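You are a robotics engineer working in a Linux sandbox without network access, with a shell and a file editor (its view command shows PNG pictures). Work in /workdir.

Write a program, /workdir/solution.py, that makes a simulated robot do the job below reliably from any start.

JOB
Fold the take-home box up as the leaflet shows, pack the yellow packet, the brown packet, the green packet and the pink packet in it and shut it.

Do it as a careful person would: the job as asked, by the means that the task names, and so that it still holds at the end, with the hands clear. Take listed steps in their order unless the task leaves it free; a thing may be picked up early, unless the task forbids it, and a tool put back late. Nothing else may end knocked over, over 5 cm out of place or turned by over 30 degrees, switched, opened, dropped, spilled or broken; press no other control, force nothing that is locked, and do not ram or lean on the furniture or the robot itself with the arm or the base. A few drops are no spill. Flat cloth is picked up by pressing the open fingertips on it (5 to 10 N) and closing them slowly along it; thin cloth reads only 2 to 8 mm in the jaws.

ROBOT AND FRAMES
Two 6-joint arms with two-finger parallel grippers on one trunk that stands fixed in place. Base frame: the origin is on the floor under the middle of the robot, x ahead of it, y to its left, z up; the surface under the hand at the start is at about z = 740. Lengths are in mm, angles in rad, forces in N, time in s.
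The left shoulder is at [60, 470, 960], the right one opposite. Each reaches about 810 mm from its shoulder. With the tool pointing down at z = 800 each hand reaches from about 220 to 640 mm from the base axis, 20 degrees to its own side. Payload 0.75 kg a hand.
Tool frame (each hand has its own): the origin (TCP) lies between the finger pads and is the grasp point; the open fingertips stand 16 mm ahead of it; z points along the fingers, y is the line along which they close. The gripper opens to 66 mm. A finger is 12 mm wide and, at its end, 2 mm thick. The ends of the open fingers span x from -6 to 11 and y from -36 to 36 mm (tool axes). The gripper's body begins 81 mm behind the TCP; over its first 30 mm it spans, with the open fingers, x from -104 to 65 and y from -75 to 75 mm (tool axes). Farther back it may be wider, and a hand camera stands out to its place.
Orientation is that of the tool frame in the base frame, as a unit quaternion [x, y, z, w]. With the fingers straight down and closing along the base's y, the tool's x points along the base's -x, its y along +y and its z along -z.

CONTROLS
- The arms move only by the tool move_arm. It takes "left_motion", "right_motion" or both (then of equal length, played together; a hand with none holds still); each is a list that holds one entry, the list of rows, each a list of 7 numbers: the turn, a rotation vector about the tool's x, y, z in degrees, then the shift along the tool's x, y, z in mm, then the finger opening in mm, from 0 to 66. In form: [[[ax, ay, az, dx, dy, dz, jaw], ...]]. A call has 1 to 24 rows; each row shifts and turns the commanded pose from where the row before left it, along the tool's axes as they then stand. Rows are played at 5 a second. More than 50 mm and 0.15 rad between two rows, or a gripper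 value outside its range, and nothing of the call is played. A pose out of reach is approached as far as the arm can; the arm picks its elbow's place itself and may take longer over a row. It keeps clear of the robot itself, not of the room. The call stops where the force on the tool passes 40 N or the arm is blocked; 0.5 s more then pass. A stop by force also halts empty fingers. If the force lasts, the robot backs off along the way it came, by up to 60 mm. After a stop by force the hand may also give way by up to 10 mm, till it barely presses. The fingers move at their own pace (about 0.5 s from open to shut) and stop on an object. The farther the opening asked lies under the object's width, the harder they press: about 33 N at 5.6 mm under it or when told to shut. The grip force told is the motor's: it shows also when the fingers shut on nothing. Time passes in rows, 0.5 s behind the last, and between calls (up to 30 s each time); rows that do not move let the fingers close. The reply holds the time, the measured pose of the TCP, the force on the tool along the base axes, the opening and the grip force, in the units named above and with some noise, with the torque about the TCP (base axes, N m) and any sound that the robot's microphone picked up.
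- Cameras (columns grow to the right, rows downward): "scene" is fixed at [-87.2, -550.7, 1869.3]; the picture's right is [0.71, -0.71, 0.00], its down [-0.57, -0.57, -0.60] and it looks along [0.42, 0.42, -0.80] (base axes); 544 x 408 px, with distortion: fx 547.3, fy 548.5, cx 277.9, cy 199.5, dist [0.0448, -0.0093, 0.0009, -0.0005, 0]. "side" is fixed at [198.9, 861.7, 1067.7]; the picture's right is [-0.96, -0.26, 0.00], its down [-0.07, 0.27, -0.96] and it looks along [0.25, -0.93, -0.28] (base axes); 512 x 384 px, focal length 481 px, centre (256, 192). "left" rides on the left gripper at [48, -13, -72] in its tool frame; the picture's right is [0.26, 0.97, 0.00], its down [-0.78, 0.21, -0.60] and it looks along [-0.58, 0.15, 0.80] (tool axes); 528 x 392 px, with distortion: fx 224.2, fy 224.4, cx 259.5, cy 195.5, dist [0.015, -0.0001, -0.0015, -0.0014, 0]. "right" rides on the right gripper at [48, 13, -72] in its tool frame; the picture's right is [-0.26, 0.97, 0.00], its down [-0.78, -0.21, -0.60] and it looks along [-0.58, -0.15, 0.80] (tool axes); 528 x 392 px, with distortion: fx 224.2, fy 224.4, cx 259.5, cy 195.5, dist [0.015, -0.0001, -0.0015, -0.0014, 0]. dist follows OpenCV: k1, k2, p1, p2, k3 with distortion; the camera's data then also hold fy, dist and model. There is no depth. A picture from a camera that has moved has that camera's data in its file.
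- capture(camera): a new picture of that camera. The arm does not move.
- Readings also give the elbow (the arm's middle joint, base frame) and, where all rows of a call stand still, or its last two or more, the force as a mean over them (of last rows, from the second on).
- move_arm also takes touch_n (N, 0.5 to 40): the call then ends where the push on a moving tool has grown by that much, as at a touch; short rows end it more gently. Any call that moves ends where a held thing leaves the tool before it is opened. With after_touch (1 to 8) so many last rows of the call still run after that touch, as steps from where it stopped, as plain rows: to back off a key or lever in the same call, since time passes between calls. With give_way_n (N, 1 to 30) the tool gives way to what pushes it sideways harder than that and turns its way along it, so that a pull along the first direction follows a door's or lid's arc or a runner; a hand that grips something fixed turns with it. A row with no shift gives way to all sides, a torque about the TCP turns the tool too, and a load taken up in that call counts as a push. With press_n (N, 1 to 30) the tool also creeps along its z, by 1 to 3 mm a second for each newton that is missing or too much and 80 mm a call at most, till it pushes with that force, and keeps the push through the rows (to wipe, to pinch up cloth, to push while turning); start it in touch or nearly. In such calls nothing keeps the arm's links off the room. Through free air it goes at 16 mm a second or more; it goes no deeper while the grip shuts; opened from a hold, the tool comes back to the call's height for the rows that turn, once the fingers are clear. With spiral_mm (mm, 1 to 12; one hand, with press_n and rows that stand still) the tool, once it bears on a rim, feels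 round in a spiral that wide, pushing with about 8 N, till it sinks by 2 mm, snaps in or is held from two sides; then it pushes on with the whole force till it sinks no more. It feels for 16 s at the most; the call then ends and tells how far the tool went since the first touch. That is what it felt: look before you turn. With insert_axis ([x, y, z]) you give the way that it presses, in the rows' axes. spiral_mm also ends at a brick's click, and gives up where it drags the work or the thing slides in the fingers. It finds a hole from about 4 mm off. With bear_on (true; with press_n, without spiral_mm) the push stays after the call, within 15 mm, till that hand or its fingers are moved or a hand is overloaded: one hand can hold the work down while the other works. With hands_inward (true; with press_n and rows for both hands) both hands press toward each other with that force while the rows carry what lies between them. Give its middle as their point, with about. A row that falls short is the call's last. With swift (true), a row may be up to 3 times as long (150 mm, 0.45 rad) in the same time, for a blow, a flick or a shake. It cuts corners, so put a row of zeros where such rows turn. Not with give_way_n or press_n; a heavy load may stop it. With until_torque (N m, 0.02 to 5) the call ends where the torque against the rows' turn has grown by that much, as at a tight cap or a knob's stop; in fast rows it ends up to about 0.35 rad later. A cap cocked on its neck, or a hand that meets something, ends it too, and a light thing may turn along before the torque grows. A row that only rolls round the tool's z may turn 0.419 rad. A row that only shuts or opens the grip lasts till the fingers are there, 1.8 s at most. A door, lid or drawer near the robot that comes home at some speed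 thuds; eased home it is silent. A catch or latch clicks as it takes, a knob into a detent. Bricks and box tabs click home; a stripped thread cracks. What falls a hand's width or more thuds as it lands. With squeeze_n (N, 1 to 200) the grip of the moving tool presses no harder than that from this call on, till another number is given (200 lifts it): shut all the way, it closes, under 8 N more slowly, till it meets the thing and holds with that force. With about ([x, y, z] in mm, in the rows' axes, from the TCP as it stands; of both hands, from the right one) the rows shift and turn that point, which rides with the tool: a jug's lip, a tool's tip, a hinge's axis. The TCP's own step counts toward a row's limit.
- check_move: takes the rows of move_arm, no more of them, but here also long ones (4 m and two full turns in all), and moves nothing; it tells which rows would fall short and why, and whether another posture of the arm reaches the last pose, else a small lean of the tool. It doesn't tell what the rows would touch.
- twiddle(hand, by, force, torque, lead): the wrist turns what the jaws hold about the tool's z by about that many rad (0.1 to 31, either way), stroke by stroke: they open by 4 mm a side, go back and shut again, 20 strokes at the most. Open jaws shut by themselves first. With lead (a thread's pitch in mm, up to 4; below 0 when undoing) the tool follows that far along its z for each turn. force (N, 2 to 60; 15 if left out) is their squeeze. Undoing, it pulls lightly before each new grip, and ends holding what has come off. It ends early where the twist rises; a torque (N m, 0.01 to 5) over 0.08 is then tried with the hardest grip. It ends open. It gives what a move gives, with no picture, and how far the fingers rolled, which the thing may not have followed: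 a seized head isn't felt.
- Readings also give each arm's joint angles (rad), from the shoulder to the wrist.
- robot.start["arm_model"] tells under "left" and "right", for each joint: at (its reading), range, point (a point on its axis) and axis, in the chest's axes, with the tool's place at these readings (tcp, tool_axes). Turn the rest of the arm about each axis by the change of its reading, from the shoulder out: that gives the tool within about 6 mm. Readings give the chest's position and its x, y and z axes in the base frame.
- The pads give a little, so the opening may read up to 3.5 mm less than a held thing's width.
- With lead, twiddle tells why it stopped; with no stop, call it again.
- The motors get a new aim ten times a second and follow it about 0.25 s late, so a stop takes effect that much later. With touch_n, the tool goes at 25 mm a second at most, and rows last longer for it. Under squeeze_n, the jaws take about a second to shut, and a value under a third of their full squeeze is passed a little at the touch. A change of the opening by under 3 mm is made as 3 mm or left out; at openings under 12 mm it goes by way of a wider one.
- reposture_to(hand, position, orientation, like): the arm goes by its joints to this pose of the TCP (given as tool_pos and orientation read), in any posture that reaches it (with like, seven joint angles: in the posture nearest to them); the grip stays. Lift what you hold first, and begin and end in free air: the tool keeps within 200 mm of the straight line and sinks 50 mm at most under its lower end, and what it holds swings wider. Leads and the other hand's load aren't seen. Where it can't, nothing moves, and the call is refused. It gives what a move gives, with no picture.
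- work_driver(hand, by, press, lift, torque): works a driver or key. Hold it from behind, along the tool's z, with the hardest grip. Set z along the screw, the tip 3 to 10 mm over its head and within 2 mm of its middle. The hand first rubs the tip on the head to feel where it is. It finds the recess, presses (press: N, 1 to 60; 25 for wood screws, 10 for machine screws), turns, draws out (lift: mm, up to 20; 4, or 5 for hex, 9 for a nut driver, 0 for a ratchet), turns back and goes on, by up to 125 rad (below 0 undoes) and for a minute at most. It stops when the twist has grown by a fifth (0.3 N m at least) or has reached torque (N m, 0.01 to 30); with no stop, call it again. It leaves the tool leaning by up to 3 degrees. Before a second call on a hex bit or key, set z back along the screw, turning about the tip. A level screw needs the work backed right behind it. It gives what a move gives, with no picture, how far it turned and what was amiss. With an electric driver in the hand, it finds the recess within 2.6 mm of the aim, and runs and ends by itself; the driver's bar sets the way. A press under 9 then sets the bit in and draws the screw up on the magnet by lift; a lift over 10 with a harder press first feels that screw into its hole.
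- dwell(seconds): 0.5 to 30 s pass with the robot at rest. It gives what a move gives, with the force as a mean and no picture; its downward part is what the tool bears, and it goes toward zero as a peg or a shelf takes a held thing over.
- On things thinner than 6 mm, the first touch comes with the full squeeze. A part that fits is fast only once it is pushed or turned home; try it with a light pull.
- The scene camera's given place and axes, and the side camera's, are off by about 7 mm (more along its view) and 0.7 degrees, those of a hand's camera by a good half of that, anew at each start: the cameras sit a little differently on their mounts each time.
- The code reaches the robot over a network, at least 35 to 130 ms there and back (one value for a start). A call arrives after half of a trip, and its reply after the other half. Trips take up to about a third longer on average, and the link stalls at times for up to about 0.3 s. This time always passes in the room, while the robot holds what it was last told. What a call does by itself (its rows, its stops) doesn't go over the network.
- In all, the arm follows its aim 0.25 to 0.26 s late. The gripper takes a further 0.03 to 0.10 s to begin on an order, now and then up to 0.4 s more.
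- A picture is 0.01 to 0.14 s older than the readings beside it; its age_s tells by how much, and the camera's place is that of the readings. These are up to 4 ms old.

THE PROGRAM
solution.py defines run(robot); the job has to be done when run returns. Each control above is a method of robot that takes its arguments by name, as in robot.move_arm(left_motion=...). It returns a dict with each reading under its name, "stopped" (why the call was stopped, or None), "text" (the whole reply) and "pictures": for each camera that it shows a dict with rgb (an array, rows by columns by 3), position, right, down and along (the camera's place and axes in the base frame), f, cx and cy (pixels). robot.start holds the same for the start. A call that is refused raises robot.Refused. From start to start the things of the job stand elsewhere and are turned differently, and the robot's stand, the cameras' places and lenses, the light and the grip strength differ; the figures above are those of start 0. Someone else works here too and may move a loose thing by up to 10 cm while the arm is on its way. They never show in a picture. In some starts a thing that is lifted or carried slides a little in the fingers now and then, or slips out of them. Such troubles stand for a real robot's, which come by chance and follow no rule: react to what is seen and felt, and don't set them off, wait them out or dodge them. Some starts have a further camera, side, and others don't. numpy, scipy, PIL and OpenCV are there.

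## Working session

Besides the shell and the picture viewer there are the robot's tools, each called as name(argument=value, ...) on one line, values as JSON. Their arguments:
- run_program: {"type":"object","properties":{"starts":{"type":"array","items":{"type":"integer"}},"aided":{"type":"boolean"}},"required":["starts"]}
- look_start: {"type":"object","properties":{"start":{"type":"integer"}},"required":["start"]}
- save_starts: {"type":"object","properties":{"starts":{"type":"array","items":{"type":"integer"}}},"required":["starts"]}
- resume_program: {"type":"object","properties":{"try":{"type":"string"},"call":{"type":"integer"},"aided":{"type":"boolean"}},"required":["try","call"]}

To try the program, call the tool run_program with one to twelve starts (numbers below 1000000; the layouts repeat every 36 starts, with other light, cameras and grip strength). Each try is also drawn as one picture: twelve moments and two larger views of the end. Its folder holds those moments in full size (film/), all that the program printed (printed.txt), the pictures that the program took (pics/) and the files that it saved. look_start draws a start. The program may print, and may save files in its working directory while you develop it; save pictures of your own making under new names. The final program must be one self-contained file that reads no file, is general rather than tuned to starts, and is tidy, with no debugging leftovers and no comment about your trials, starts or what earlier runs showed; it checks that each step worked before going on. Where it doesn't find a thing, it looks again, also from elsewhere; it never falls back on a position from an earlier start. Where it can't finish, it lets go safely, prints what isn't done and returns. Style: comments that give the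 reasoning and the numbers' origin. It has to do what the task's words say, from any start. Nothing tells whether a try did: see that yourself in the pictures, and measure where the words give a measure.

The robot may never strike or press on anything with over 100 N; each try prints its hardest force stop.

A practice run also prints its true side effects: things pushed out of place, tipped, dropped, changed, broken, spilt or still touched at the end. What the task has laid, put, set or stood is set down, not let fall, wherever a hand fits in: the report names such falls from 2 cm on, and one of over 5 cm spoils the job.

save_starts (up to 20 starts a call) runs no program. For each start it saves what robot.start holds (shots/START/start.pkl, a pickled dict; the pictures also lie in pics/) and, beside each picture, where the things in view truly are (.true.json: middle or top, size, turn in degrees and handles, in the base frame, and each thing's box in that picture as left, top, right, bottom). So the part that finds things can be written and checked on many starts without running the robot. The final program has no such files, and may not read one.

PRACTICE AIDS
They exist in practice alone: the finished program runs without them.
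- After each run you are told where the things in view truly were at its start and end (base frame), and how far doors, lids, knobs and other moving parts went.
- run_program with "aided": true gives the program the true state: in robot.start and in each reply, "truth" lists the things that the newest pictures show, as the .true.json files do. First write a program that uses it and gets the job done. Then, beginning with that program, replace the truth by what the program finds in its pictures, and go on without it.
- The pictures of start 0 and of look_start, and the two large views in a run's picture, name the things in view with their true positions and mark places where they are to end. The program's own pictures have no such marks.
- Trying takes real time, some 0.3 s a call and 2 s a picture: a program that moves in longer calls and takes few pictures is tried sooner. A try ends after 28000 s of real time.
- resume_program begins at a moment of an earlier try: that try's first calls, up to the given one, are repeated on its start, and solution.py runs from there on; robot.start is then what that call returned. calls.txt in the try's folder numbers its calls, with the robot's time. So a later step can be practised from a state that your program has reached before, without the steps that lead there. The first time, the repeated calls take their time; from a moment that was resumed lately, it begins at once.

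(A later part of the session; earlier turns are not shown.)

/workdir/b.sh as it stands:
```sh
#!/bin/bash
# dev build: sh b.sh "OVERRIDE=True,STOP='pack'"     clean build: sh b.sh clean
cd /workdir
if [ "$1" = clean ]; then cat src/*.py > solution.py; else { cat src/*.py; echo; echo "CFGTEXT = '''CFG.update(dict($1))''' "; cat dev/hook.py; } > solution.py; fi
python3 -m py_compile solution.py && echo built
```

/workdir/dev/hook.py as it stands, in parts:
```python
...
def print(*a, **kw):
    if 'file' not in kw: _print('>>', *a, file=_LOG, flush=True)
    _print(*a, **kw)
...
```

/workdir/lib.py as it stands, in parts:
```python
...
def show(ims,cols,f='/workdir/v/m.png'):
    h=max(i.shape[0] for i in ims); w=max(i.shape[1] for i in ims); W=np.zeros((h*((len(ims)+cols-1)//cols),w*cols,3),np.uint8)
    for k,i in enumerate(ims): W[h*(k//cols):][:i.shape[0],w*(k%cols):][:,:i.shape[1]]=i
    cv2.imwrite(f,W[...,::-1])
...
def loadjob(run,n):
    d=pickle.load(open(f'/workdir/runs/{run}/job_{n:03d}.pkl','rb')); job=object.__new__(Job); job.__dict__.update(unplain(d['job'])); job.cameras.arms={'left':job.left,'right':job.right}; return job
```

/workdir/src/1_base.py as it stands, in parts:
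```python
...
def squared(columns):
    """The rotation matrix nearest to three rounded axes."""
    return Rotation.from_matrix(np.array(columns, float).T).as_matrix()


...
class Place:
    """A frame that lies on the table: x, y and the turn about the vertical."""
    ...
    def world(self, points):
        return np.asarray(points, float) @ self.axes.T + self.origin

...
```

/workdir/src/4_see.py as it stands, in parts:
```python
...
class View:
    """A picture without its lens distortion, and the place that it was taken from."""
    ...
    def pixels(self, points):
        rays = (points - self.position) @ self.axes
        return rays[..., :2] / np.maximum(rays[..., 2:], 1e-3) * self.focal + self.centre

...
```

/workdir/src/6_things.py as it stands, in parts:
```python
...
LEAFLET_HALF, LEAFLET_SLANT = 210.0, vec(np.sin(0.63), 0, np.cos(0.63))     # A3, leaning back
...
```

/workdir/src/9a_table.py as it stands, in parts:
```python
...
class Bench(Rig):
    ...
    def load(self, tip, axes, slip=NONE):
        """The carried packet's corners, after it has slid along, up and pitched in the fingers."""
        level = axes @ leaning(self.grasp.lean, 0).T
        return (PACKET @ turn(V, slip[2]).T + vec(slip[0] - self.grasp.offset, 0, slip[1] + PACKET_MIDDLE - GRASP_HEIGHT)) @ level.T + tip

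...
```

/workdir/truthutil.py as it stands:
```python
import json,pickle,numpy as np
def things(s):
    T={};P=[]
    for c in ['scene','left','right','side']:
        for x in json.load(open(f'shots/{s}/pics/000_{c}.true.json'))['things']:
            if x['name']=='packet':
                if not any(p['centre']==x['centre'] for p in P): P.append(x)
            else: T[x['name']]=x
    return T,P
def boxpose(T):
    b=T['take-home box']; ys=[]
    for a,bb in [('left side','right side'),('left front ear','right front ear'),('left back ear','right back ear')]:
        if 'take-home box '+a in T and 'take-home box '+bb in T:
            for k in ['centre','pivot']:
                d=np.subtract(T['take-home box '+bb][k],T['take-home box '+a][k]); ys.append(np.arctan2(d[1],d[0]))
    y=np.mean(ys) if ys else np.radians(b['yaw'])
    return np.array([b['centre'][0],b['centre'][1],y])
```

```bash
cd /workdir && python3 lg.py 074_start37 | cut -c1-170 | head -50; python3 lg.py 073_start43 | grep STEP | sed -n '17,26p'
```

```text
STEP call 421 t690 raise the lid 
  LOOK 428 q=0.68 [387.6 -73.8 0.5] err[6.6 5.2 0.8] ns=90 nfe=90 nbe=84 fs=90 ffe=90 fbe=83 fw=90 wt=84(81) iw=95(98) nwg=89? fwg=91? fl=59
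  LOOK 439 q=0.69 [387.7 -76.2 0.2] err[6.7 3.8 0.8] bw=23(18) l=-7?
STEP call 439 t719 raise the lid 
  LOOK 448 q=0.64 [387.8 -79.4 0.1] err[6.8 1.6 0.8] bw=39 l=6?
STEP call 448 t739 look into the tray 
  LOOK 453 q=0.57 [387.7 -75.9 0.3] err[7.7 5.1 0.9] 
STEP call 453 t745 pack the yellow packet 
  LOOK 466 q=0.64 [386.4 -78.0 0.1] err[6.4 3.0 1.1] fbe=87
  SLIP 469 Grasp(lean=10, skew=0, tilt=0, offset=0, opening=54)
STEP call 471 t775 look into the tray 
  LOOK 476 q=0.59 [389.9 -76.2 0.4] err[6.9 4.8 1.0] 
STEP call 476 t782 pack the brown packet 
  LOOK 488 q=0.64 [388.7 -77.5 0.2] err[5.7 3.5 0.8] nbe=88
  SLIP 491 Grasp(lean=10, skew=0, tilt=0, offset=0, opening=54)
STEP call 493 t806 look into the tray 
  LOOK 498 q=0.58 [390.0 -76.2 0.4] err[7.0 4.8 1.0] 
STEP call 498 t813 pack the green packet 
  LOOK 511 q=0.61 [388.0 -75.3 0.2] err[5.0 5.7 0.8] 
  SLIP 514 Grasp(lean=20, skew=-12, tilt=0, offset=0, opening=54)
STEP call 516 t845 look into the tray 
  LOOK 521 q=0.58 [390.0 -76.2 0.4] err[7.0 4.8 1.0] 
STEP call 521 t852 pack the pink packet 
     !! 530 stopped in row 4 (right hand): the held thing left the tool; the commanded pose is now the measured one ['stopped in r
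>> Trouble when trying to pack the pink packet: stopped in row 4 (right hand): the held thing left the tool; the commanded pose is now the measured one
  LOOK 538 q=0.58 [390.1 -78.1 0.8] err[7.1 2.9 1.1] 
STEP call 538 t885 look into the tray 
  LOOK 543 q=0.60 [390.0 -76.3 0.3] err[7.0 4.7 1.0] 
STEP call 543 t889 pack the pink packet 
  LOOK 558 q=0.61 [388.5 -75.2 0.3] err[5.5 5.8 0.3] bw=43(40)
  SLIP 561 Grasp(lean=20, skew=0, tilt=0, offset=0, opening=54)
STEP call 563 t920 look into the tray 
  LOOK 568 q=0.61 [389.8 -76.2 0.4] err[7.8 4.8 1.0] 
STEP call 568 t927 shut the lid 
STEP call 593 t971 see whether the lid is shut 
  LOOK 599 q=0.64 [390.8 -78.0 0.3] err[8.8 5.0 0.9] bw=88 l=91(95) fl=60(84)*
STEP call 599 t979 None 
>> The box is folded, packed and shut.
>> calls 603 t986 steps 42 last: None | T[382 -83 -1] ns=90 nfe=90 nbe=89 fs=90 ffe=90 fbe=89 fw=89 wt=82 iw=97 bw=87 l=95 nwg=90 fwg=92 fl=84
STEP call 256 t453 fold the front wall 
STEP call 277 t484 fold the front wall 
STEP call 284 t499 fold the front wall 
STEP call 312 t546 slide the tray into reach 
STEP call 324 t568 fold the far wing up 
STEP call 345 t598 fold the far wing up 
STEP call 357 t618 fold the near wing up 
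STEP call 374 t642 fold the near wing up 
STEP call 393 t673 slide the tray into reach 
STEP call 405 t692 fold the near wing up 
```

```bash
cd /workdir && sh b.sh clean && wc solution.py
```

```text
built
  2326  15171 118226 solution.py
```

run_program(starts=[79,103])

```text
start 79: the program ran to its end; ended at 996 s after 581 calls; force stops 0; side effects: none; picture: runs/075_start79/film.png
truly, at the start (base frame, mm): take-home box middle [417.0, 167.0, 742.0], turned -12.0 degrees; packet middle [335.0, -136.0, 752.0], turned -76.0 degrees; take-home box inside top [418.0, 169.0, 743.0], turned -12.0 degrees; packet middle [462.0, -149.0, 752.0], turned 65.0 degrees; packet middle [558.0, -37.0, 752.0], turned 87.0 degrees; packet middle [603.0, -203.0, 752.0], turned 3.0 degrees; take-home box inner wall middle [385.0, 13.0, 742.0], turned to 0.0 degrees (shut 90.0, open 0.0); take-home box left side middle [307.0, 191.0, 742.0], turned to -0.0 degrees (shut 90.0, open 0.0); take-home box left front ear middle [284.0, 83.0, 742.0], turned to -0.0 degrees (shut 90.0, open 0.0); take-home box wall top middle [390.0, 37.0, 742.0], turned to 0.0 degrees (shut 90.0, open 0.0); take-home box front wall middle [395.0, 61.0, 742.0], turned to -0.0 degrees (shut 90.0, open 0.0); take-home box left back ear middle [329.0, 296.0, 742.0], turned to 0.0 degrees (shut 90.0, open 0.0); take-home box right front ear middle [505.0, 36.0, 742.0], turned to -0.0 degrees (shut 90.0, open 0.0); take-home box back wall middle [440.0, 273.0, 742.0], turned to -0.1 degrees (shut 90.0, open 0.0); take-home box right side middle [528.0, 144.0, 742.0], turned to -0.0 degrees (shut 90.0, open 0.0); take-home box left lid wing middle [360.0, 398.0, 741.0],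 turned to 0.0 degrees (shut 90.0, open 0.0)
truly, at the end (base frame, mm): take-home box middle [393.0, -78.0, 741.0], turned 0.0 degrees; packet middle [449.0, -65.0, 755.0], turned -90.0 degrees; take-home box inside top [393.0, -76.0, 743.0], turned 0.0 degrees; packet middle [415.0, -69.0, 755.0], turned 90.0 degrees; packet middle [376.0, -81.0, 755.0], turned 89.0 degrees; packet middle [337.0, -73.0, 755.0], turned -90.0 degrees; take-home box wall top middle [393.0, -162.0, 785.0], turned to 84.8 degrees (shut 90.0, open 0.0); take-home box front wall middle [393.0, -165.0, 763.0], turned to 89.3 degrees (shut 90.0, open 0.0); take-home box inner wall middle [393.0, -158.0, 764.0], turned to 94.2 degrees (shut 90.0, open 0.0); take-home box right front ear middle [457.0, -161.0, 763.0], turned to 89.6 degrees (shut 90.0, open 0.0); take-home box lid flap middle [393.0, -153.0, 761.0], turned to 84.5 degrees (shut 90.0, open 0.0); take-home box left front ear middle [329.0, -162.0, 763.0], turned to 89.5 degrees (shut 90.0, open 0.0); take-home box lid middle [393.0, -71.0, 781.0], turned to 95.1 degrees (shut 90.0, open 0.0); take-home box right side middle [484.0, -78.0, 763.0], turned to 90.3 degrees (shut 90.0, open 0.0); take-home box right lid wing middle [479.0, -73.0, 765.0], turned to 93.3 degrees (shut 90.0, open 0.0); take-home box left side middle [301.0, -78.0, 763.0], turned to 89.6 degrees (shut 90.0, open 0.0)
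truly, parts that move: take-home box inner wall turns from 90 (shut) to 0 (open) degrees: 0 at the start, 0 to 109.1 on the way, 94.2 at the end; take-home box left side turns from 90 (shut) to 0 (open) degrees: -0 at the start, -0 to 158.9 on the way, 89.6 at the end; take-home box left front ear turns from 90 (shut) to 0 (open) degrees: -0 at the start, -72.5 to 150 on the way, 89.5 at the end; take-home box wall top turns from 90 (shut) to 0 (open) degrees: 0 at the start, 0 to 98.5 on the way, 84.8 at the end; take-home box front wall turns from 90 (shut) to 0 (open) degrees: -0 at the start, -0.1 to 90.6 on the way, 89.3 at the end; take-home box left back ear turns from 90 (shut) to 0 (open) degrees: 0 at the start, -72.5 to 149.9 on the way, 89.3 at the end; take-home box right front ear turns from 90 (shut) to 0 (open) degrees: -0 at the start, -78.7 to 150 on the way, 89.6 at the end; take-home box back wall turns from 90 (shut) to 0 (open) degrees: -0.1 at the start, -1.2 to 90.6 on the way, 87.2 at the end
The box is folded, packed and shut.

start 103: the program ran to its end; ended at 1052 s after 595 calls; force stops 0; side effects: none; picture: runs/075_start103/film.png
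truly, at the start (base frame, mm): take-home box middle [483.0, 201.0, 742.0], turned -12.0 degrees; packet middle [422.0, -170.0, 752.0], turned -102.0 degrees; take-home box inside top [483.0, 203.0, 743.0], turned -12.0 degrees; packet middle [299.0, 3.0, 752.0], turned -98.0 degrees; packet middle [580.0, -53.0, 752.0], turned -97.0 degrees; packet middle [598.0, -189.0, 752.0], turned 29.0 degrees; take-home box left side middle [372.0, 224.0, 742.0], turned to -0.0 degrees (shut 90.0, open 0.0); take-home box left front ear middle [350.0, 116.0, 742.0], turned to -0.0 degrees (shut 90.0, open 0.0); take-home box left back ear middle [394.0, 329.0, 742.0], turned to 0.0 degrees (shut 90.0, open 0.0); take-home box front wall middle [461.0, 95.0, 742.0], turned to -0.0 degrees (shut 90.0, open 0.0); take-home box wall top middle [456.0, 71.0, 742.0], turned to 0.0 degrees (shut 90.0, open 0.0); take-home box inner wall middle [451.0, 47.0, 742.0], turned to 0.0 degrees (shut 90.0, open 0.0); take-home box back wall middle [505.0, 307.0, 742.0], turned to -0.1 degrees (shut 90.0, open 0.0); take-home box right side middle [594.0, 178.0, 742.0], turned to -0.0 degrees (shut 90.0, open 0.0); take-home box left lid wing middle [425.0, 432.0, 741.0], turned to 0.0 degrees (shut 90.0, open 0.0); take-home box right front ear middle [571.0, 70.0, 742.0], turned to -0.0 degrees (shut 90.0, open 0.0)
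truly, at the end (base frame, mm): take-home box middle [405.0, -74.0, 741.0], turned 1.0 degrees; packet middle [461.0, -76.0, 755.0], turned -90.0 degrees; take-home box inside top [405.0, -73.0, 743.0], turned 1.0 degrees; packet middle [429.0, -67.0, 755.0], turned -91.0 degrees; packet middle [396.0, -74.0, 755.0], turned -93.0 degrees; packet middle [351.0, -71.0, 755.0], turned -85.0 degrees; take-home box wall top middle [407.0, -158.0, 785.0], turned to 85.7 degrees (shut 90.0, open 0.0); take-home box front wall middle [407.0, -161.0, 763.0], turned to 89.3 degrees (shut 90.0, open 0.0); take-home box inner wall middle [406.0, -154.0, 764.0], turned to 93.3 degrees (shut 90.0, open 0.0); take-home box lid flap middle [406.0, -149.0, 761.0], turned to 84.5 degrees (shut 90.0, open 0.0); take-home box left front ear middle [342.0, -159.0, 763.0], turned to 89.5 degrees (shut 90.0, open 0.0); take-home box right front ear middle [471.0, -156.0, 763.0], turned to 89.5 degrees (shut 90.0, open 0.0); take-home box lid middle [405.0, -67.0, 781.0], turned to 95.1 degrees (shut 90.0, open 0.0); take-home box left side middle [313.0, -76.0, 763.0], turned to 89.6 degrees (shut 90.0, open 0.0); take-home box left lid wing middle [318.0, -71.0, 765.0], turned to 89.9 degrees (shut 90.0, open 0.0); take-home box right side middle [496.0, -72.0, 763.0], turned to 90.0 degrees (shut 90.0, open 0.0)
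truly, parts that move: take-home box left side turns from 90 (shut) to 0 (open) degrees: -0 at the start, -0 to 158.9 on the way, 89.6 at the end; take-home box left front ear turns from 90 (shut) to 0 (open) degrees: -0 at the start, -72.6 to 148.2 on the way, 89.5 at the end; take-home box left back ear turns from 90 (shut) to 0 (open) degrees: 0 at the start, -72.6 to 150.3 on the way, 89.3 at the end; take-home box front wall turns from 90 (shut) to 0 (open) degrees: -0 at the start, -0.1 to 90.7 on the way, 89.3 at the end; take-home box wall top turns from 90 (shut) to 0 (open) degrees: 0 at the start, 0 to 98.3 on the way, 85.7 at the end; take-home box inner wall turns from 90 (shut) to 0 (open) degrees: 0 at the start, 0 to 110.1 on the way, 93.3 at the end; take-home box back wall turns from 90 (shut) to 0 (open) degrees: -0.1 at the start, -0.8 to 90.6 on the way, 87.2 at the end; take-home box right side turns from 90 (shut) to 0 (open) degrees: -0 at the start, -0 to 160.6 on the way, 90 at the end
The box is folded, packed and shut.
```

View /workdir/runs/075_start103/film.png

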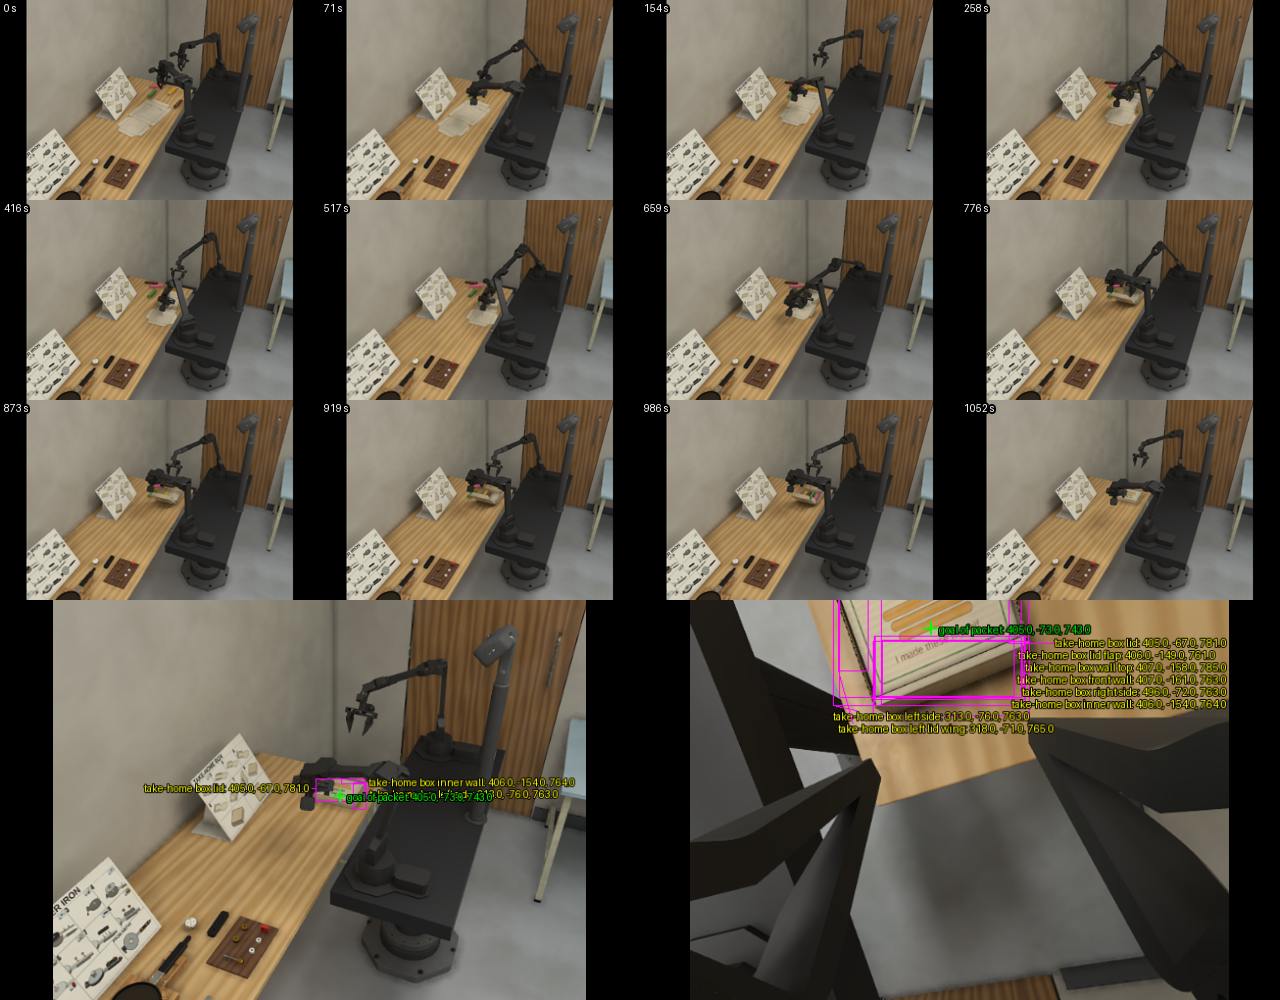

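```bash
cd /workdir && cp solution.py good_075.py
```

```text
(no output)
```

```bash
cd /workdir && ls v | head -50 | tr '\n' ' '; ls runs | head -20 | tr '\n' ' '; grep -n "def leaflet_points" -A28 src/6_things.py
```

```text
cal.pkl fits.pkl layouts.pkl left.png m.png m0.png m1.png m2.png rect.pkl right.png scene.png side.png views.pkl 003_start0 004_start18 004_start20 004_start3 005_start0 006_start20 007_start20 008_start20 009_start20 010_start20 011_start20 012_start20 013_start20 014_start20 015_start20 016_start20 017_start20 018_start20 019_start20 020_start20 135:def leaflet_points(pose, ups, count=2):
136-    return Place(*pose).world([LEAFLET_SLANT * up + V * v for up in ups
137-                               for v in np.linspace(-LEAFLET_HALF, LEAFLET_HALF, count)])
138-
139-
140-def find_leaflet(views, box):
141-    """The middle of the leaflet's foot and its turn: paper above that line, wood before it."""
142-    outlines = []
143-    for view in views:
144-        kind = kinds(view)
145-        votes = kind['paper'] - kind['wood'].astype(np.float32)
146-        for panel in box.outlines():
147-            cv2.fillConvexPoly(votes, np.int32(np.clip(view.pixels(panel), -9999, 9999)), -1)
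148-        outlines.append(Outline(view, votes))
149-
150-    def score(pose):
151-        sheet = leaflet_points(pose, (0, 70))
152-        before = Place(*pose).world([(x, y * LEAFLET_HALF, 0) for x in (-35, 0) for y in (-1, 1)])
153-        return sum(np.divide(*outline(sheet)) - np.divide(*outline(before)) for outline in outlines)
154-
155-    start = max((vec(x, y, 0) for x in range(520, 800, 30) for y in range(-80, 361, 60)), key=score)
156-    return climb(score, start, vec(20, 40, 5))
```

```bash
cd /workdir && cat > t31.py <<'EOF'
from lib import *
# sharpest rectified view of the leaflet among a run's pictures
best=[]
for run in ['073_start26','073_start29','073_start32','073_start34','073_start35','073_start56','073_start37','073_start43']:
    js=sorted(int(f[-7:-4]) for f in glob.glob(f'runs/{run}/job_*.pkl')); job=loadjob(run,js[2])
    P=Place(*job.leaflet)
    for f in glob.glob(f'runs/{run}/pics/*.json'):
        if 'true' in f: continue
        p=json.load(open(f))
        if 'position' not in p: continue
        ax=squared([p['right'],p['down'],p['along']]); pts=P.world([LEAFLET_SLANT*u+V*v for u in (0,290) for v in (-200,200)])
        r=(pts-p['position'])@ax; px=r[:,:2]/r[:,2:]*p['f']+[p['cx'],p['cy']]
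        if (r[:,2]>0).all() and (px>0).all() and (px<[520,390]).all(): best.append((cv2.contourArea(np.float32(px[[0,1,3,2]])),f,P))
best.sort(key=lambda b:-b[0]); ims=[]
for a,f,P in best[:1]+[b for b in best if 'side' in b[1]][:1]:
    print(a,f); p=json.load(open(f)); p['rgb']=np.array(Image.open(f[:-5]+'.png').convert('RGB')); v=View('x',p)
    g=np.array([[LEAFLET_SLANT*u+V*vv for vv in np.arange(230,-230,-.5)] for u in np.arange(320,-10,-.5)])
    px=v.pixels(P.world(g)).astype(np.float32); ims.append(cv2.remap(p['rgb'],px,None,cv2.INTER_CUBIC))
show(ims,2)
EOF
python3 t31.py; ls runs/003_start0/pics runs/005_start0/pics | head -40 | tr '\n' ' '
```

```text
38646.75066820231 runs/073_start56/pics/003_left.json
18044.962595707853 runs/073_start37/pics/000_side.json
runs/003_start0/pics: 000_left.json 000_left.png 000_right.json 000_right.png 000_scene.json 000_scene.png 000_side.json 000_side.png 005_left.json 005_left.png 008_left.json 008_left.png 010_left.json 010_left.png 012_left.json 012_left.png 014_left.json 014_left.png 015_side.json 015_side.png  runs/005_start0/pics: 000_left.json 000_left.png 000_right.json 000_right.png 000_scene.json 000_scene.png 000_side.json 000_side.png 089_side.json 089_side.png 090_left.json 090_left.png 092_side.json 092_side.png 093_left.json 093_left.png 095_side.json 
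```

View /workdir/v/m.png

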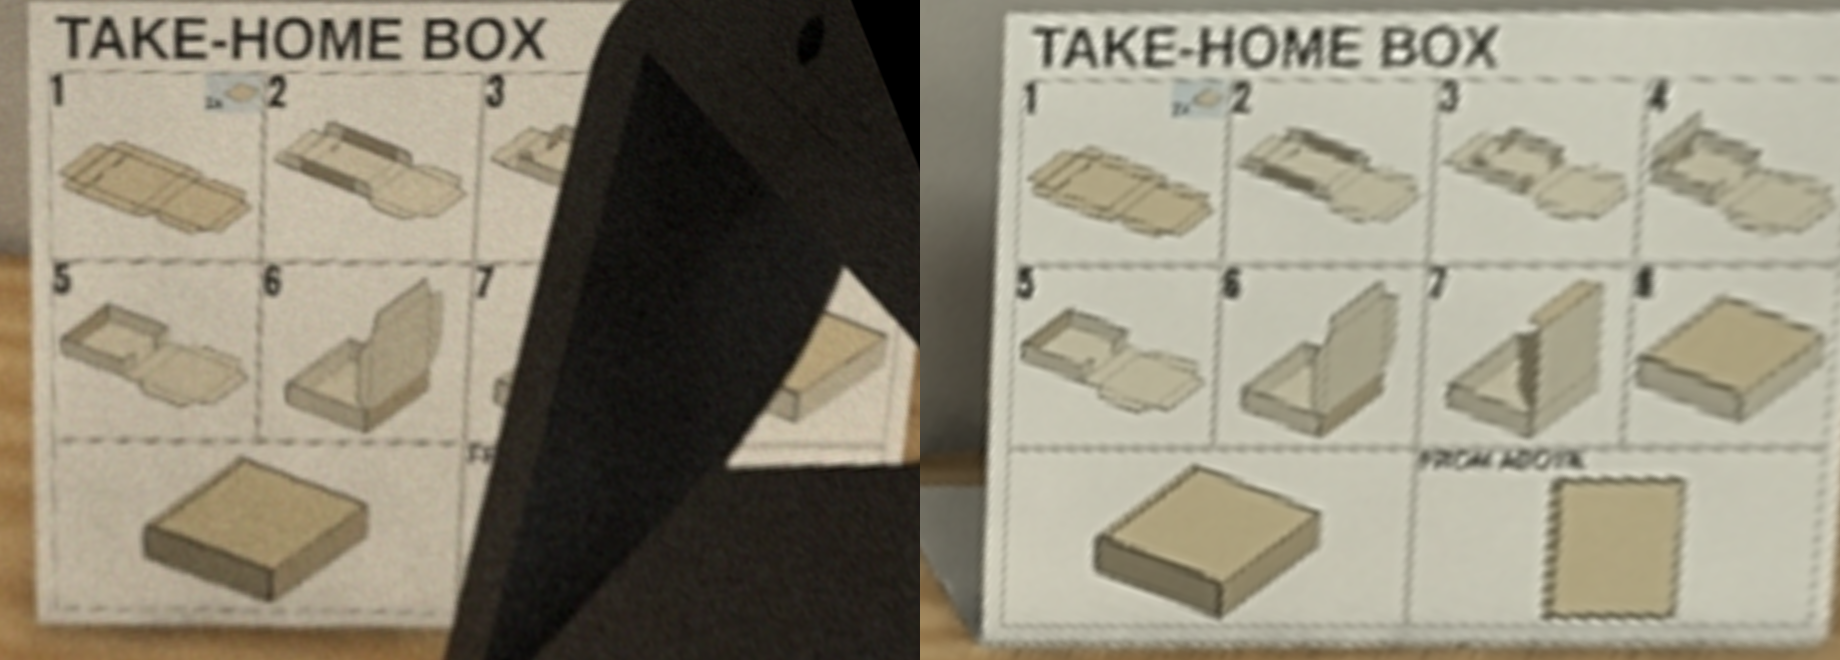

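```bash
cd /workdir && python3 lg.py 074_start37 439 448 | grep -v PACKET | cut -c1-200; cat dev/geo.py | head -30; sed -n 1,96p src/1_base.py | grep -n "def leaning" -A8; grep -n "def leaning\|def across\|def finger" -A7 src/*.py | cut -c1-170
```

```text
  LOOK 439 q=0.69 [387.7 -76.2 0.2] err[6.7 3.8 0.8] bw=23(18) l=-7?
STEP call 439 t719 raise the lid 
440 t724 get_behind_lid:2079    
441 t726 get_behind_lid:2080 L[-2 282 16]d[-2 -2 -1]F[-2 2 3]w0 R[-1 5 4]d[-1 -2 -2]F[3 2 15]w0   
442 t730 raise_lid:2071 L[1 48 164]d[1 1 -3]F[-3 5 0]w0 T[381 -81 -0] bw=91 l=20 
443 t733 raise_lid:2072  T[381 -81 -1]  
444 t735 raise_lid:2073 L[3 229 106]d[3 0 1]F[1 -1 2]w0  bw=40 l=6 
445 t737 raise_lid:2074    
446 t739 hover:1387   fbe=86 
  LOOK 448 q=0.64 [387.8 -79.4 0.1] err[6.8 1.6 0.8] bw=39 l=6?
STEP call 448 t739 look into the tray 
from scipy.spatial import cKDTree
def _shell(f,h0,h1,st=5):
    P=[]
    for h in np.linspace(h0,h1,int((h1-h0)/st)+2):
        x0,x1,y0,y1=f(h); X=np.linspace(x0,x1,int((x1-x0)/st)+2); Y=np.linspace(y0,y1,int((y1-y0)/st)+2)
        P+=[(x,y,-h) for x in X for y in Y if h in(h0,h1) or x in(x0,x1) or y in(y0,y1)]
    return np.array(P)
_FING=np.vstack([_shell(lambda h:(-6-.4*h,5+.25*h,.07*h,1.5+.42*h),0,65,3),_shell(lambda h:(-26,26,3,30),62,97)])
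def _body(cy): return {'rail':_shell(lambda h:(-22,22,-75,75),97,123),'cam':_shell(lambda h:(35,65,cy-15,cy+15),75,110),'dummy':_shell(lambda h:(-104,-20,-22,22),115,160),'motor':_shell(lambda h:(-25,25,-35,35),123,216,8)}
_BODY={'left':_body(-13),'right':_body(13)}
def handpts(a,tip,R,jaw,q=None):
    D=dict(_BODY[a.name]); D['f+']=_FING+[0,jaw/2,0]; D['f-']=_FING*[1,-1,1]-[0,jaw/2,0]
    D={k:v@R.T+tip for k,v in D.items()}
    if q is not None:
        P=a.chain(q)[3]; w=tip-R[:,2]*216; d=unit(P[2]-w); n=unit(np.cross(d,UP)); m=np.cross(d,n)
        D['fore']=np.array([w+d*t+30*(n*np.cos(b)+m*np.sin(b)) for t in range(-20,300,12) for b in np.arange(0,6.28,.5)])
    return D
def gap(A,B):
    ka=[k for k,v in A.items() for _ in v]; kb=[k for k,v in B.items() for _ in v]
    d,i=cKDTree(np.vstack(list(B.values()))).query(np.vstack(list(A.values()))); j=d.argmin()
    return round(float(d[j]),1),ka[j],kb[i[j]]
src/3_arm.py:169:def leaning(lean, towards):
src/3_arm.py-170-    """Tool axes: fingers down, the hand leant over to a heading, camera on top, jaws level."""
src/3_arm.py-171-    return turn(UP, towards) @ turn(V, lean) @ np.diag([-1.0, 1, -1])
src/3_arm.py-172-
src/3_arm.py-173-
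src/3_arm.py:174:def across(lean, outward=10):
src/3_arm.py-175-    """Tool axes: jaws closing along v and the fingers pointing that far to +v and to +u."""
src/3_arm.py-176-    return turn(U, lean) @ turn(V, -outward) @ np.diag([-1.0, 1, -1])
src/3_arm.py-177-
src/3_arm.py-178-
src/3_arm.py:179:def finger(axes, side, jaw, corner=False):
src/3_arm.py-180-    """From the middle of the fingertips to the one on the given side, or to its lower corner."""
src/3_arm.py-181-    low = -TIP_HALF * np.sign(axes[2, 0]) * (corner and abs(axes[2, 0]) > 0.03)
src/3_arm.py-182-    return axes @ vec(low, np.sign(axes[:, 1] @ side) * jaw / 2, 0)
```

```bash
cd /workdir
sh b.sh "MAX=8"
```

```text
built
```

run_program(starts=[108,109,110,111,112,113,114,115,116,117,118,119], aided=true)

```text
start 108: the program ran to its end; ended at 703 s after 420 calls; force stops 0; side effects: take home box lid is still touched; picture: runs/076_start108/film.png
truly, at the start (base frame, mm): take-home box middle [434.0, 80.0, 741.0], turned -3.0 degrees; packet middle [293.0, -255.0, 752.0], turned -106.0 degrees; take-home box inside top [434.0, 82.0, 743.0], turned -3.0 degrees; packet middle [472.0, -328.0, 752.0], turned 8.0 degrees; packet middle [619.0, -212.0, 752.0], turned -97.0 degrees; packet middle [507.0, -196.0, 752.0], turned -46.0 degrees; take-home box left side middle [321.0, 86.0, 741.0], turned to 0.0 degrees (shut 90.0, open 0.0); take-home box left front ear middle [316.0, -25.0, 741.0], turned to -0.0 degrees (shut 90.0, open 0.0); take-home box front wall middle [429.0, -28.0, 741.0], turned to -0.0 degrees (shut 90.0, open 0.0); take-home box wall top middle [428.0, -53.0, 741.0], turned to -0.0 degrees (shut 90.0, open 0.0); take-home box inner wall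 middle [427.0, -77.0, 741.0], turned to 0.0 degrees (shut 90.0, open 0.0); take-home box left back ear middle [327.0, 193.0, 741.0], turned to 0.0 degrees (shut 90.0, open 0.0); take-home box back wall middle [439.0, 188.0, 741.0], turned to -0.0 degrees (shut 90.0, open 0.0); take-home box right side middle [547.0, 75.0, 741.0], turned to 0.0 degrees (shut 90.0, open 0.0); take-home box right front ear middle [542.0, -35.0, 741.0], turned to -0.0 degrees (shut 90.0, open 0.0); take-home box right back ear middle [552.0, 182.0, 741.0], turned to 0.0 degrees (shut 90.0, open 0.0)
truly, at the end (base frame, mm): take-home box middle [388.0, -75.0, 742.0], turned 0.0 degrees; packet middle [293.0, -255.0, 752.0], turned -106.0 degrees; take-home box inside top [388.0, -73.0, 743.0], turned 0.0 degrees; packet middle [472.0, -328.0, 752.0], turned 8.0 degrees; packet middle [619.0, -212.0, 752.0], turned -97.0 degrees; packet middle [509.0, -193.0, 752.0], turned -151.0 degrees; take-home box lid middle [390.0, 137.0, 741.0], turned to 0.1 degrees (shut 90.0, open 0.0); take-home box back wall middle [389.0, 34.0, 741.0], turned to -0.1 degrees (shut 90.0, open 0.0); take-home box right lid wing middle [475.0, 139.0, 758.0], turned to 94.0 degrees (shut 90.0, open 0.0); take-home box left lid wing middle [286.0, 140.0, 741.0], turned to 0.1 degrees (shut 90.0, open 0.0); take-home box lid flap middle [390.0, 235.0, 741.0], turned to 0.1 degrees (shut 90.0, open 0.0); take-home box left back ear middle [321.0, 11.0, 763.0], turned to 85.0 degrees (shut 90.0, open 0.0); take-home box right back ear middle [456.0, 10.0, 763.0], turned to 84.5 degrees (shut 90.0, open 0.0); take-home box left side middle [296.0, -74.0, 763.0], turned to 89.8 degrees (shut 90.0, open 0.0); take-home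 box right side middle [479.0, -75.0, 763.0], turned to 89.9 degrees (shut 90.0, open 0.0); take-home box inner wall middle [387.0, -154.0, 765.0], turned to 98.5 degrees (shut 90.0, open 0.0)
truly, parts that move: take-home box left side turns from 90 (shut) to 0 (open) degrees: 0 at the start, 0 to 159 on the way, 89.8 at the end; take-home box left front ear turns from 90 (shut) to 0 (open) degrees: -0 at the start, -73 to 149.9 on the way, 89.6 at the end; take-home box front wall turns from 90 (shut) to 0 (open) degrees: -0 at the start, -0.1 to 90.6 on the way, 89.4 at the end; take-home box wall top turns from 90 (shut) to 0 (open) degrees: -0 at the start, -0 to 98.3 on the way, 80.3 at the end; take-home box inner wall turns from 90 (shut) to 0 (open) degrees: 0 at the start, 0 to 109.3 on the way, 98.5 at the end; take-home box left back ear turns from 90 (shut) to 0 (open) degrees: 0 at the start, -73 to 150.1 on the way, 85 at the end; take-home box back wall turns from 90 (shut) to 0 (open) degrees: -0 at the start, -0.7 to 1 on the way, -0.1 at the end; take-home box right side turns from 90 (shut) to 0 (open) degrees: 0 at the start, 0 to 160.5 on the way, 89.9 at the end
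too many
STOPPED by hook
calls 420 t703 steps 29 last: fold the near wing up | T[388 -75 -0] ns=90 nfe=90 nbe=85 fs=90 ffe=90 fbe=84 fw=89 wt=80 iw=98 fwg=94

start 109: the program ran to its end; ended at 1026 s after 611 calls; force stops 0; side effects: none; picture: runs/076_start109/film.png
truly, at the start (base frame, mm): take-home box middle [487.0, 174.0, 742.0], turned 22.0 degrees; packet middle [403.0, -132.0, 752.0], turned 56.0 degrees; take-home box inside top [487.0, 176.0, 743.0], turned 22.0 degrees; packet middle [477.0, -256.0, 752.0], turned 7.0 degrees; packet middle [603.0, -50.0, 752.0], turned -9.0 degrees; packet middle [642.0, -233.0, 752.0], turned -43.0 degrees; take-home box left side middle [382.0, 132.0, 742.0], turned to -0.0 degrees (shut 90.0, open 0.0); take-home box left back ear middle [343.0, 233.0, 742.0], turned to 0.0 degrees (shut 90.0, open 0.0); take-home box left front ear middle [423.0, 30.0, 742.0], turned to -0.0 degrees (shut 90.0, open 0.0); take-home box back wall middle [447.0, 275.0, 742.0], turned to -0.1 degrees (shut 90.0, open 0.0); take-home box front wall middle [527.0, 73.0, 742.0], turned to -0.0 degrees (shut 90.0, open 0.0); take-home box left lid wing middle [312.0, 335.0, 741.0], turned to 0.0 degrees (shut 90.0, open 0.0); take-home box wall top middle [536.0, 50.0, 742.0], turned to 0.0 degrees (shut 90.0, open 0.0); take-home box inner wall middle [545.0, 28.0, 742.0], turned to 0.0 degrees (shut 90.0, open 0.0); take-home box lid middle [409.0, 371.0, 741.0], turned to 0.1 degrees (shut 90.0, open 0.0); take-home box right side middle [592.0, 216.0, 742.0], turned to -0.0 degrees (shut 90.0, open 0.0)
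truly, at the end (base frame, mm): take-home box middle [384.0, -82.0, 741.0], turned 0.0 degrees; packet middle [440.0, -81.0, 755.0], turned 88.0 degrees; take-home box inside top [384.0, -80.0, 743.0], turned 0.0 degrees; packet middle [404.0, -74.0, 755.0], turned 89.0 degrees; packet middle [365.0, -80.0, 755.0], turned 89.0 degrees; packet middle [327.0, -68.0, 755.0], turned -94.0 degrees; take-home box wall top middle [383.0, -165.0, 785.0], turned to 89.0 degrees (shut 90.0, open 0.0); take-home box front wall middle [383.0, -168.0, 763.0], turned to 89.3 degrees (shut 90.0, open 0.0); take-home box inner wall middle [383.0, -161.0, 764.0], turned to 90.0 degrees (shut 90.0, open 0.0); take-home box right front ear middle [448.0, -165.0, 763.0], turned to 89.5 degrees (shut 90.0, open 0.0); take-home box lid flap middle [384.0, -157.0, 761.0], turned to 84.4 degrees (shut 90.0, open 0.0); take-home box left front ear middle [319.0, -164.0, 763.0], turned to 89.5 degrees (shut 90.0, open 0.0); take-home box lid middle [384.0, -74.0, 781.0], turned to 95.1 degrees (shut 90.0, open 0.0); take-home box right side middle [476.0, -82.0, 763.0], turned to 89.8 degrees (shut 90.0, open 0.0); take-home box right lid wing middle [470.0, -77.0, 765.0], turned to 92.4 degrees (shut 90.0, open 0.0); take-home box left side middle [293.0, -81.0, 763.0], turned to 89.7 degrees (shut 90.0, open 0.0)
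truly, parts that move: take-home box left side turns from 90 (shut) to 0 (open) degrees: -0 at the start, -0.5 to 158.1 on the way, 89.7 at the end; take-home box left back ear turns from 90 (shut) to 0 (open) degrees: 0 at the start, -69.6 to 149.9 on the way, 89.3 at the end; take-home box left front ear turns from 90 (shut) to 0 (open) degrees: -0 at the start, -69.6 to 148.7 on the way, 89.5 at the end; take-home box back wall turns from 90 (shut) to 0 (open) degrees: -0.1 at the start, -1.1 to 90.6 on the way, 87.2 at the end; take-home box front wall turns from 90 (shut) to 0 (open) degrees: -0 at the start, -0.1 to 90.7 on the way, 89.3 at the end; take-home box left lid wing turns from 90 (shut) to 0 (open) degrees: 0 at the start, -2.5 to 156.6 on the way, 87.6 at the end; take-home box wall top turns from 90 (shut) to 0 (open) degrees: 0 at the start, 0 to 98.1 on the way, 89 at the end; take-home box inner wall turns from 90 (shut) to 0 (open) degrees: 0 at the start, 0 to 108.9 on the way, 90 at the end
Trouble when trying to pack the pink packet: stopped in row 4 (right hand): the held thing left the tool; the commanded pose is now the measured one
The box is folded, packed and shut.
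calls 611 t1026 steps 43 last: None | T[384 -82 -0] ns=90 nfe=90 nbe=89 fs=90 ffe=90 fbe=89 fw=89 wt=89 iw=90 bw=87 l=95 nwg=88 fwg=92 fl=84

start 110: the program ran to its end; ended at 955 s after 558 calls; force stops 0; side effects: none; picture: runs/076_start110/film.png
truly, at the start (base frame, mm): take-home box middle [465.0, 201.0, 741.0], turned 9.0 degrees; packet middle [291.0, -172.0, 752.0], turned -93.0 degrees; take-home box inside top [465.0, 203.0, 743.0], turned 9.0 degrees; packet middle [395.0, -141.0, 752.0], turned 58.0 degrees; packet middle [484.0, -114.0, 752.0], turned -85.0 degrees; packet middle [620.0, -207.0, 752.0], turned -23.0 degrees; take-home box left side middle [353.0, 185.0, 741.0], turned to 0.0 degrees (shut 90.0, open 0.0); take-home box left back ear middle [338.0, 291.0, 741.0], turned to 0.0 degrees (shut 90.0, open 0.0); take-home box back wall middle [449.0, 308.0, 741.0], turned to -0.0 degrees (shut 90.0, open 0.0); take-home box left front ear middle [370.0, 75.0, 741.0], turned to -0.0 degrees (shut 90.0, open 0.0); take-home box front wall middle [481.0, 94.0, 741.0], turned to -0.0 degrees (shut 90.0, open 0.0); take-home box wall top middle [485.0, 70.0, 741.0], turned to -0.0 degrees (shut 90.0, open 0.0); take-home box right side middle [577.0, 218.0, 741.0], turned to 0.0 degrees (shut 90.0, open 0.0); take-home box inner wall middle [489.0, 46.0, 741.0], turned to 0.0 degrees (shut 90.0, open 0.0); take-home box right back ear middle [561.0, 325.0, 741.0], turned to 0.0 degrees (shut 90.0, open 0.0); take-home box left lid wing middle [331.0, 398.0, 741.0], turned to 0.0 degrees (shut 90.0, open 0.0)
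truly, at the end (base frame, mm): take-home box middle [399.0, -74.0, 741.0], turned 0.0 degrees; packet middle [457.0, -71.0, 755.0], turned -90.0 degrees; take-home box inside top [399.0, -72.0, 743.0], turned 0.0 degrees; packet middle [422.0, -66.0, 755.0], turned 89.0 degrees; packet middle [385.0, -69.0, 755.0], turned -92.0 degrees; packet middle [344.0, -66.0, 755.0], turned -90.0 degrees; take-home box wall top middle [399.0, -157.0, 785.0], turned to 81.9 degrees (shut 90.0, open 0.0); take-home box front wall middle [399.0, -160.0, 763.0], turned to 89.4 degrees (shut 90.0, open 0.0); take-home box inner wall middle [399.0, -153.0, 764.0], turned to 97.1 degrees (shut 90.0, open 0.0); take-home box right front ear middle [464.0, -157.0, 763.0], turned to 89.5 degrees (shut 90.0, open 0.0); take-home box lid flap middle [399.0, -149.0, 761.0], turned to 84.5 degrees (shut 90.0, open 0.0); take-home box left front ear middle [335.0, -157.0, 763.0], turned to 89.5 degrees (shut 90.0, open 0.0); take-home box lid middle [399.0, -67.0, 781.0], turned to 95.1 degrees (shut 90.0, open 0.0); take-home box right side middle [490.0, -73.0, 763.0], turned to 89.7 degrees (shut 90.0, open 0.0); take-home box right lid wing middle [485.0, -68.0, 765.0], turned to 91.3 degrees (shut 90.0, open 0.0); take-home box left side middle [307.0, -74.0, 763.0], turned to 89.6 degrees (shut 90.0, open 0.0)
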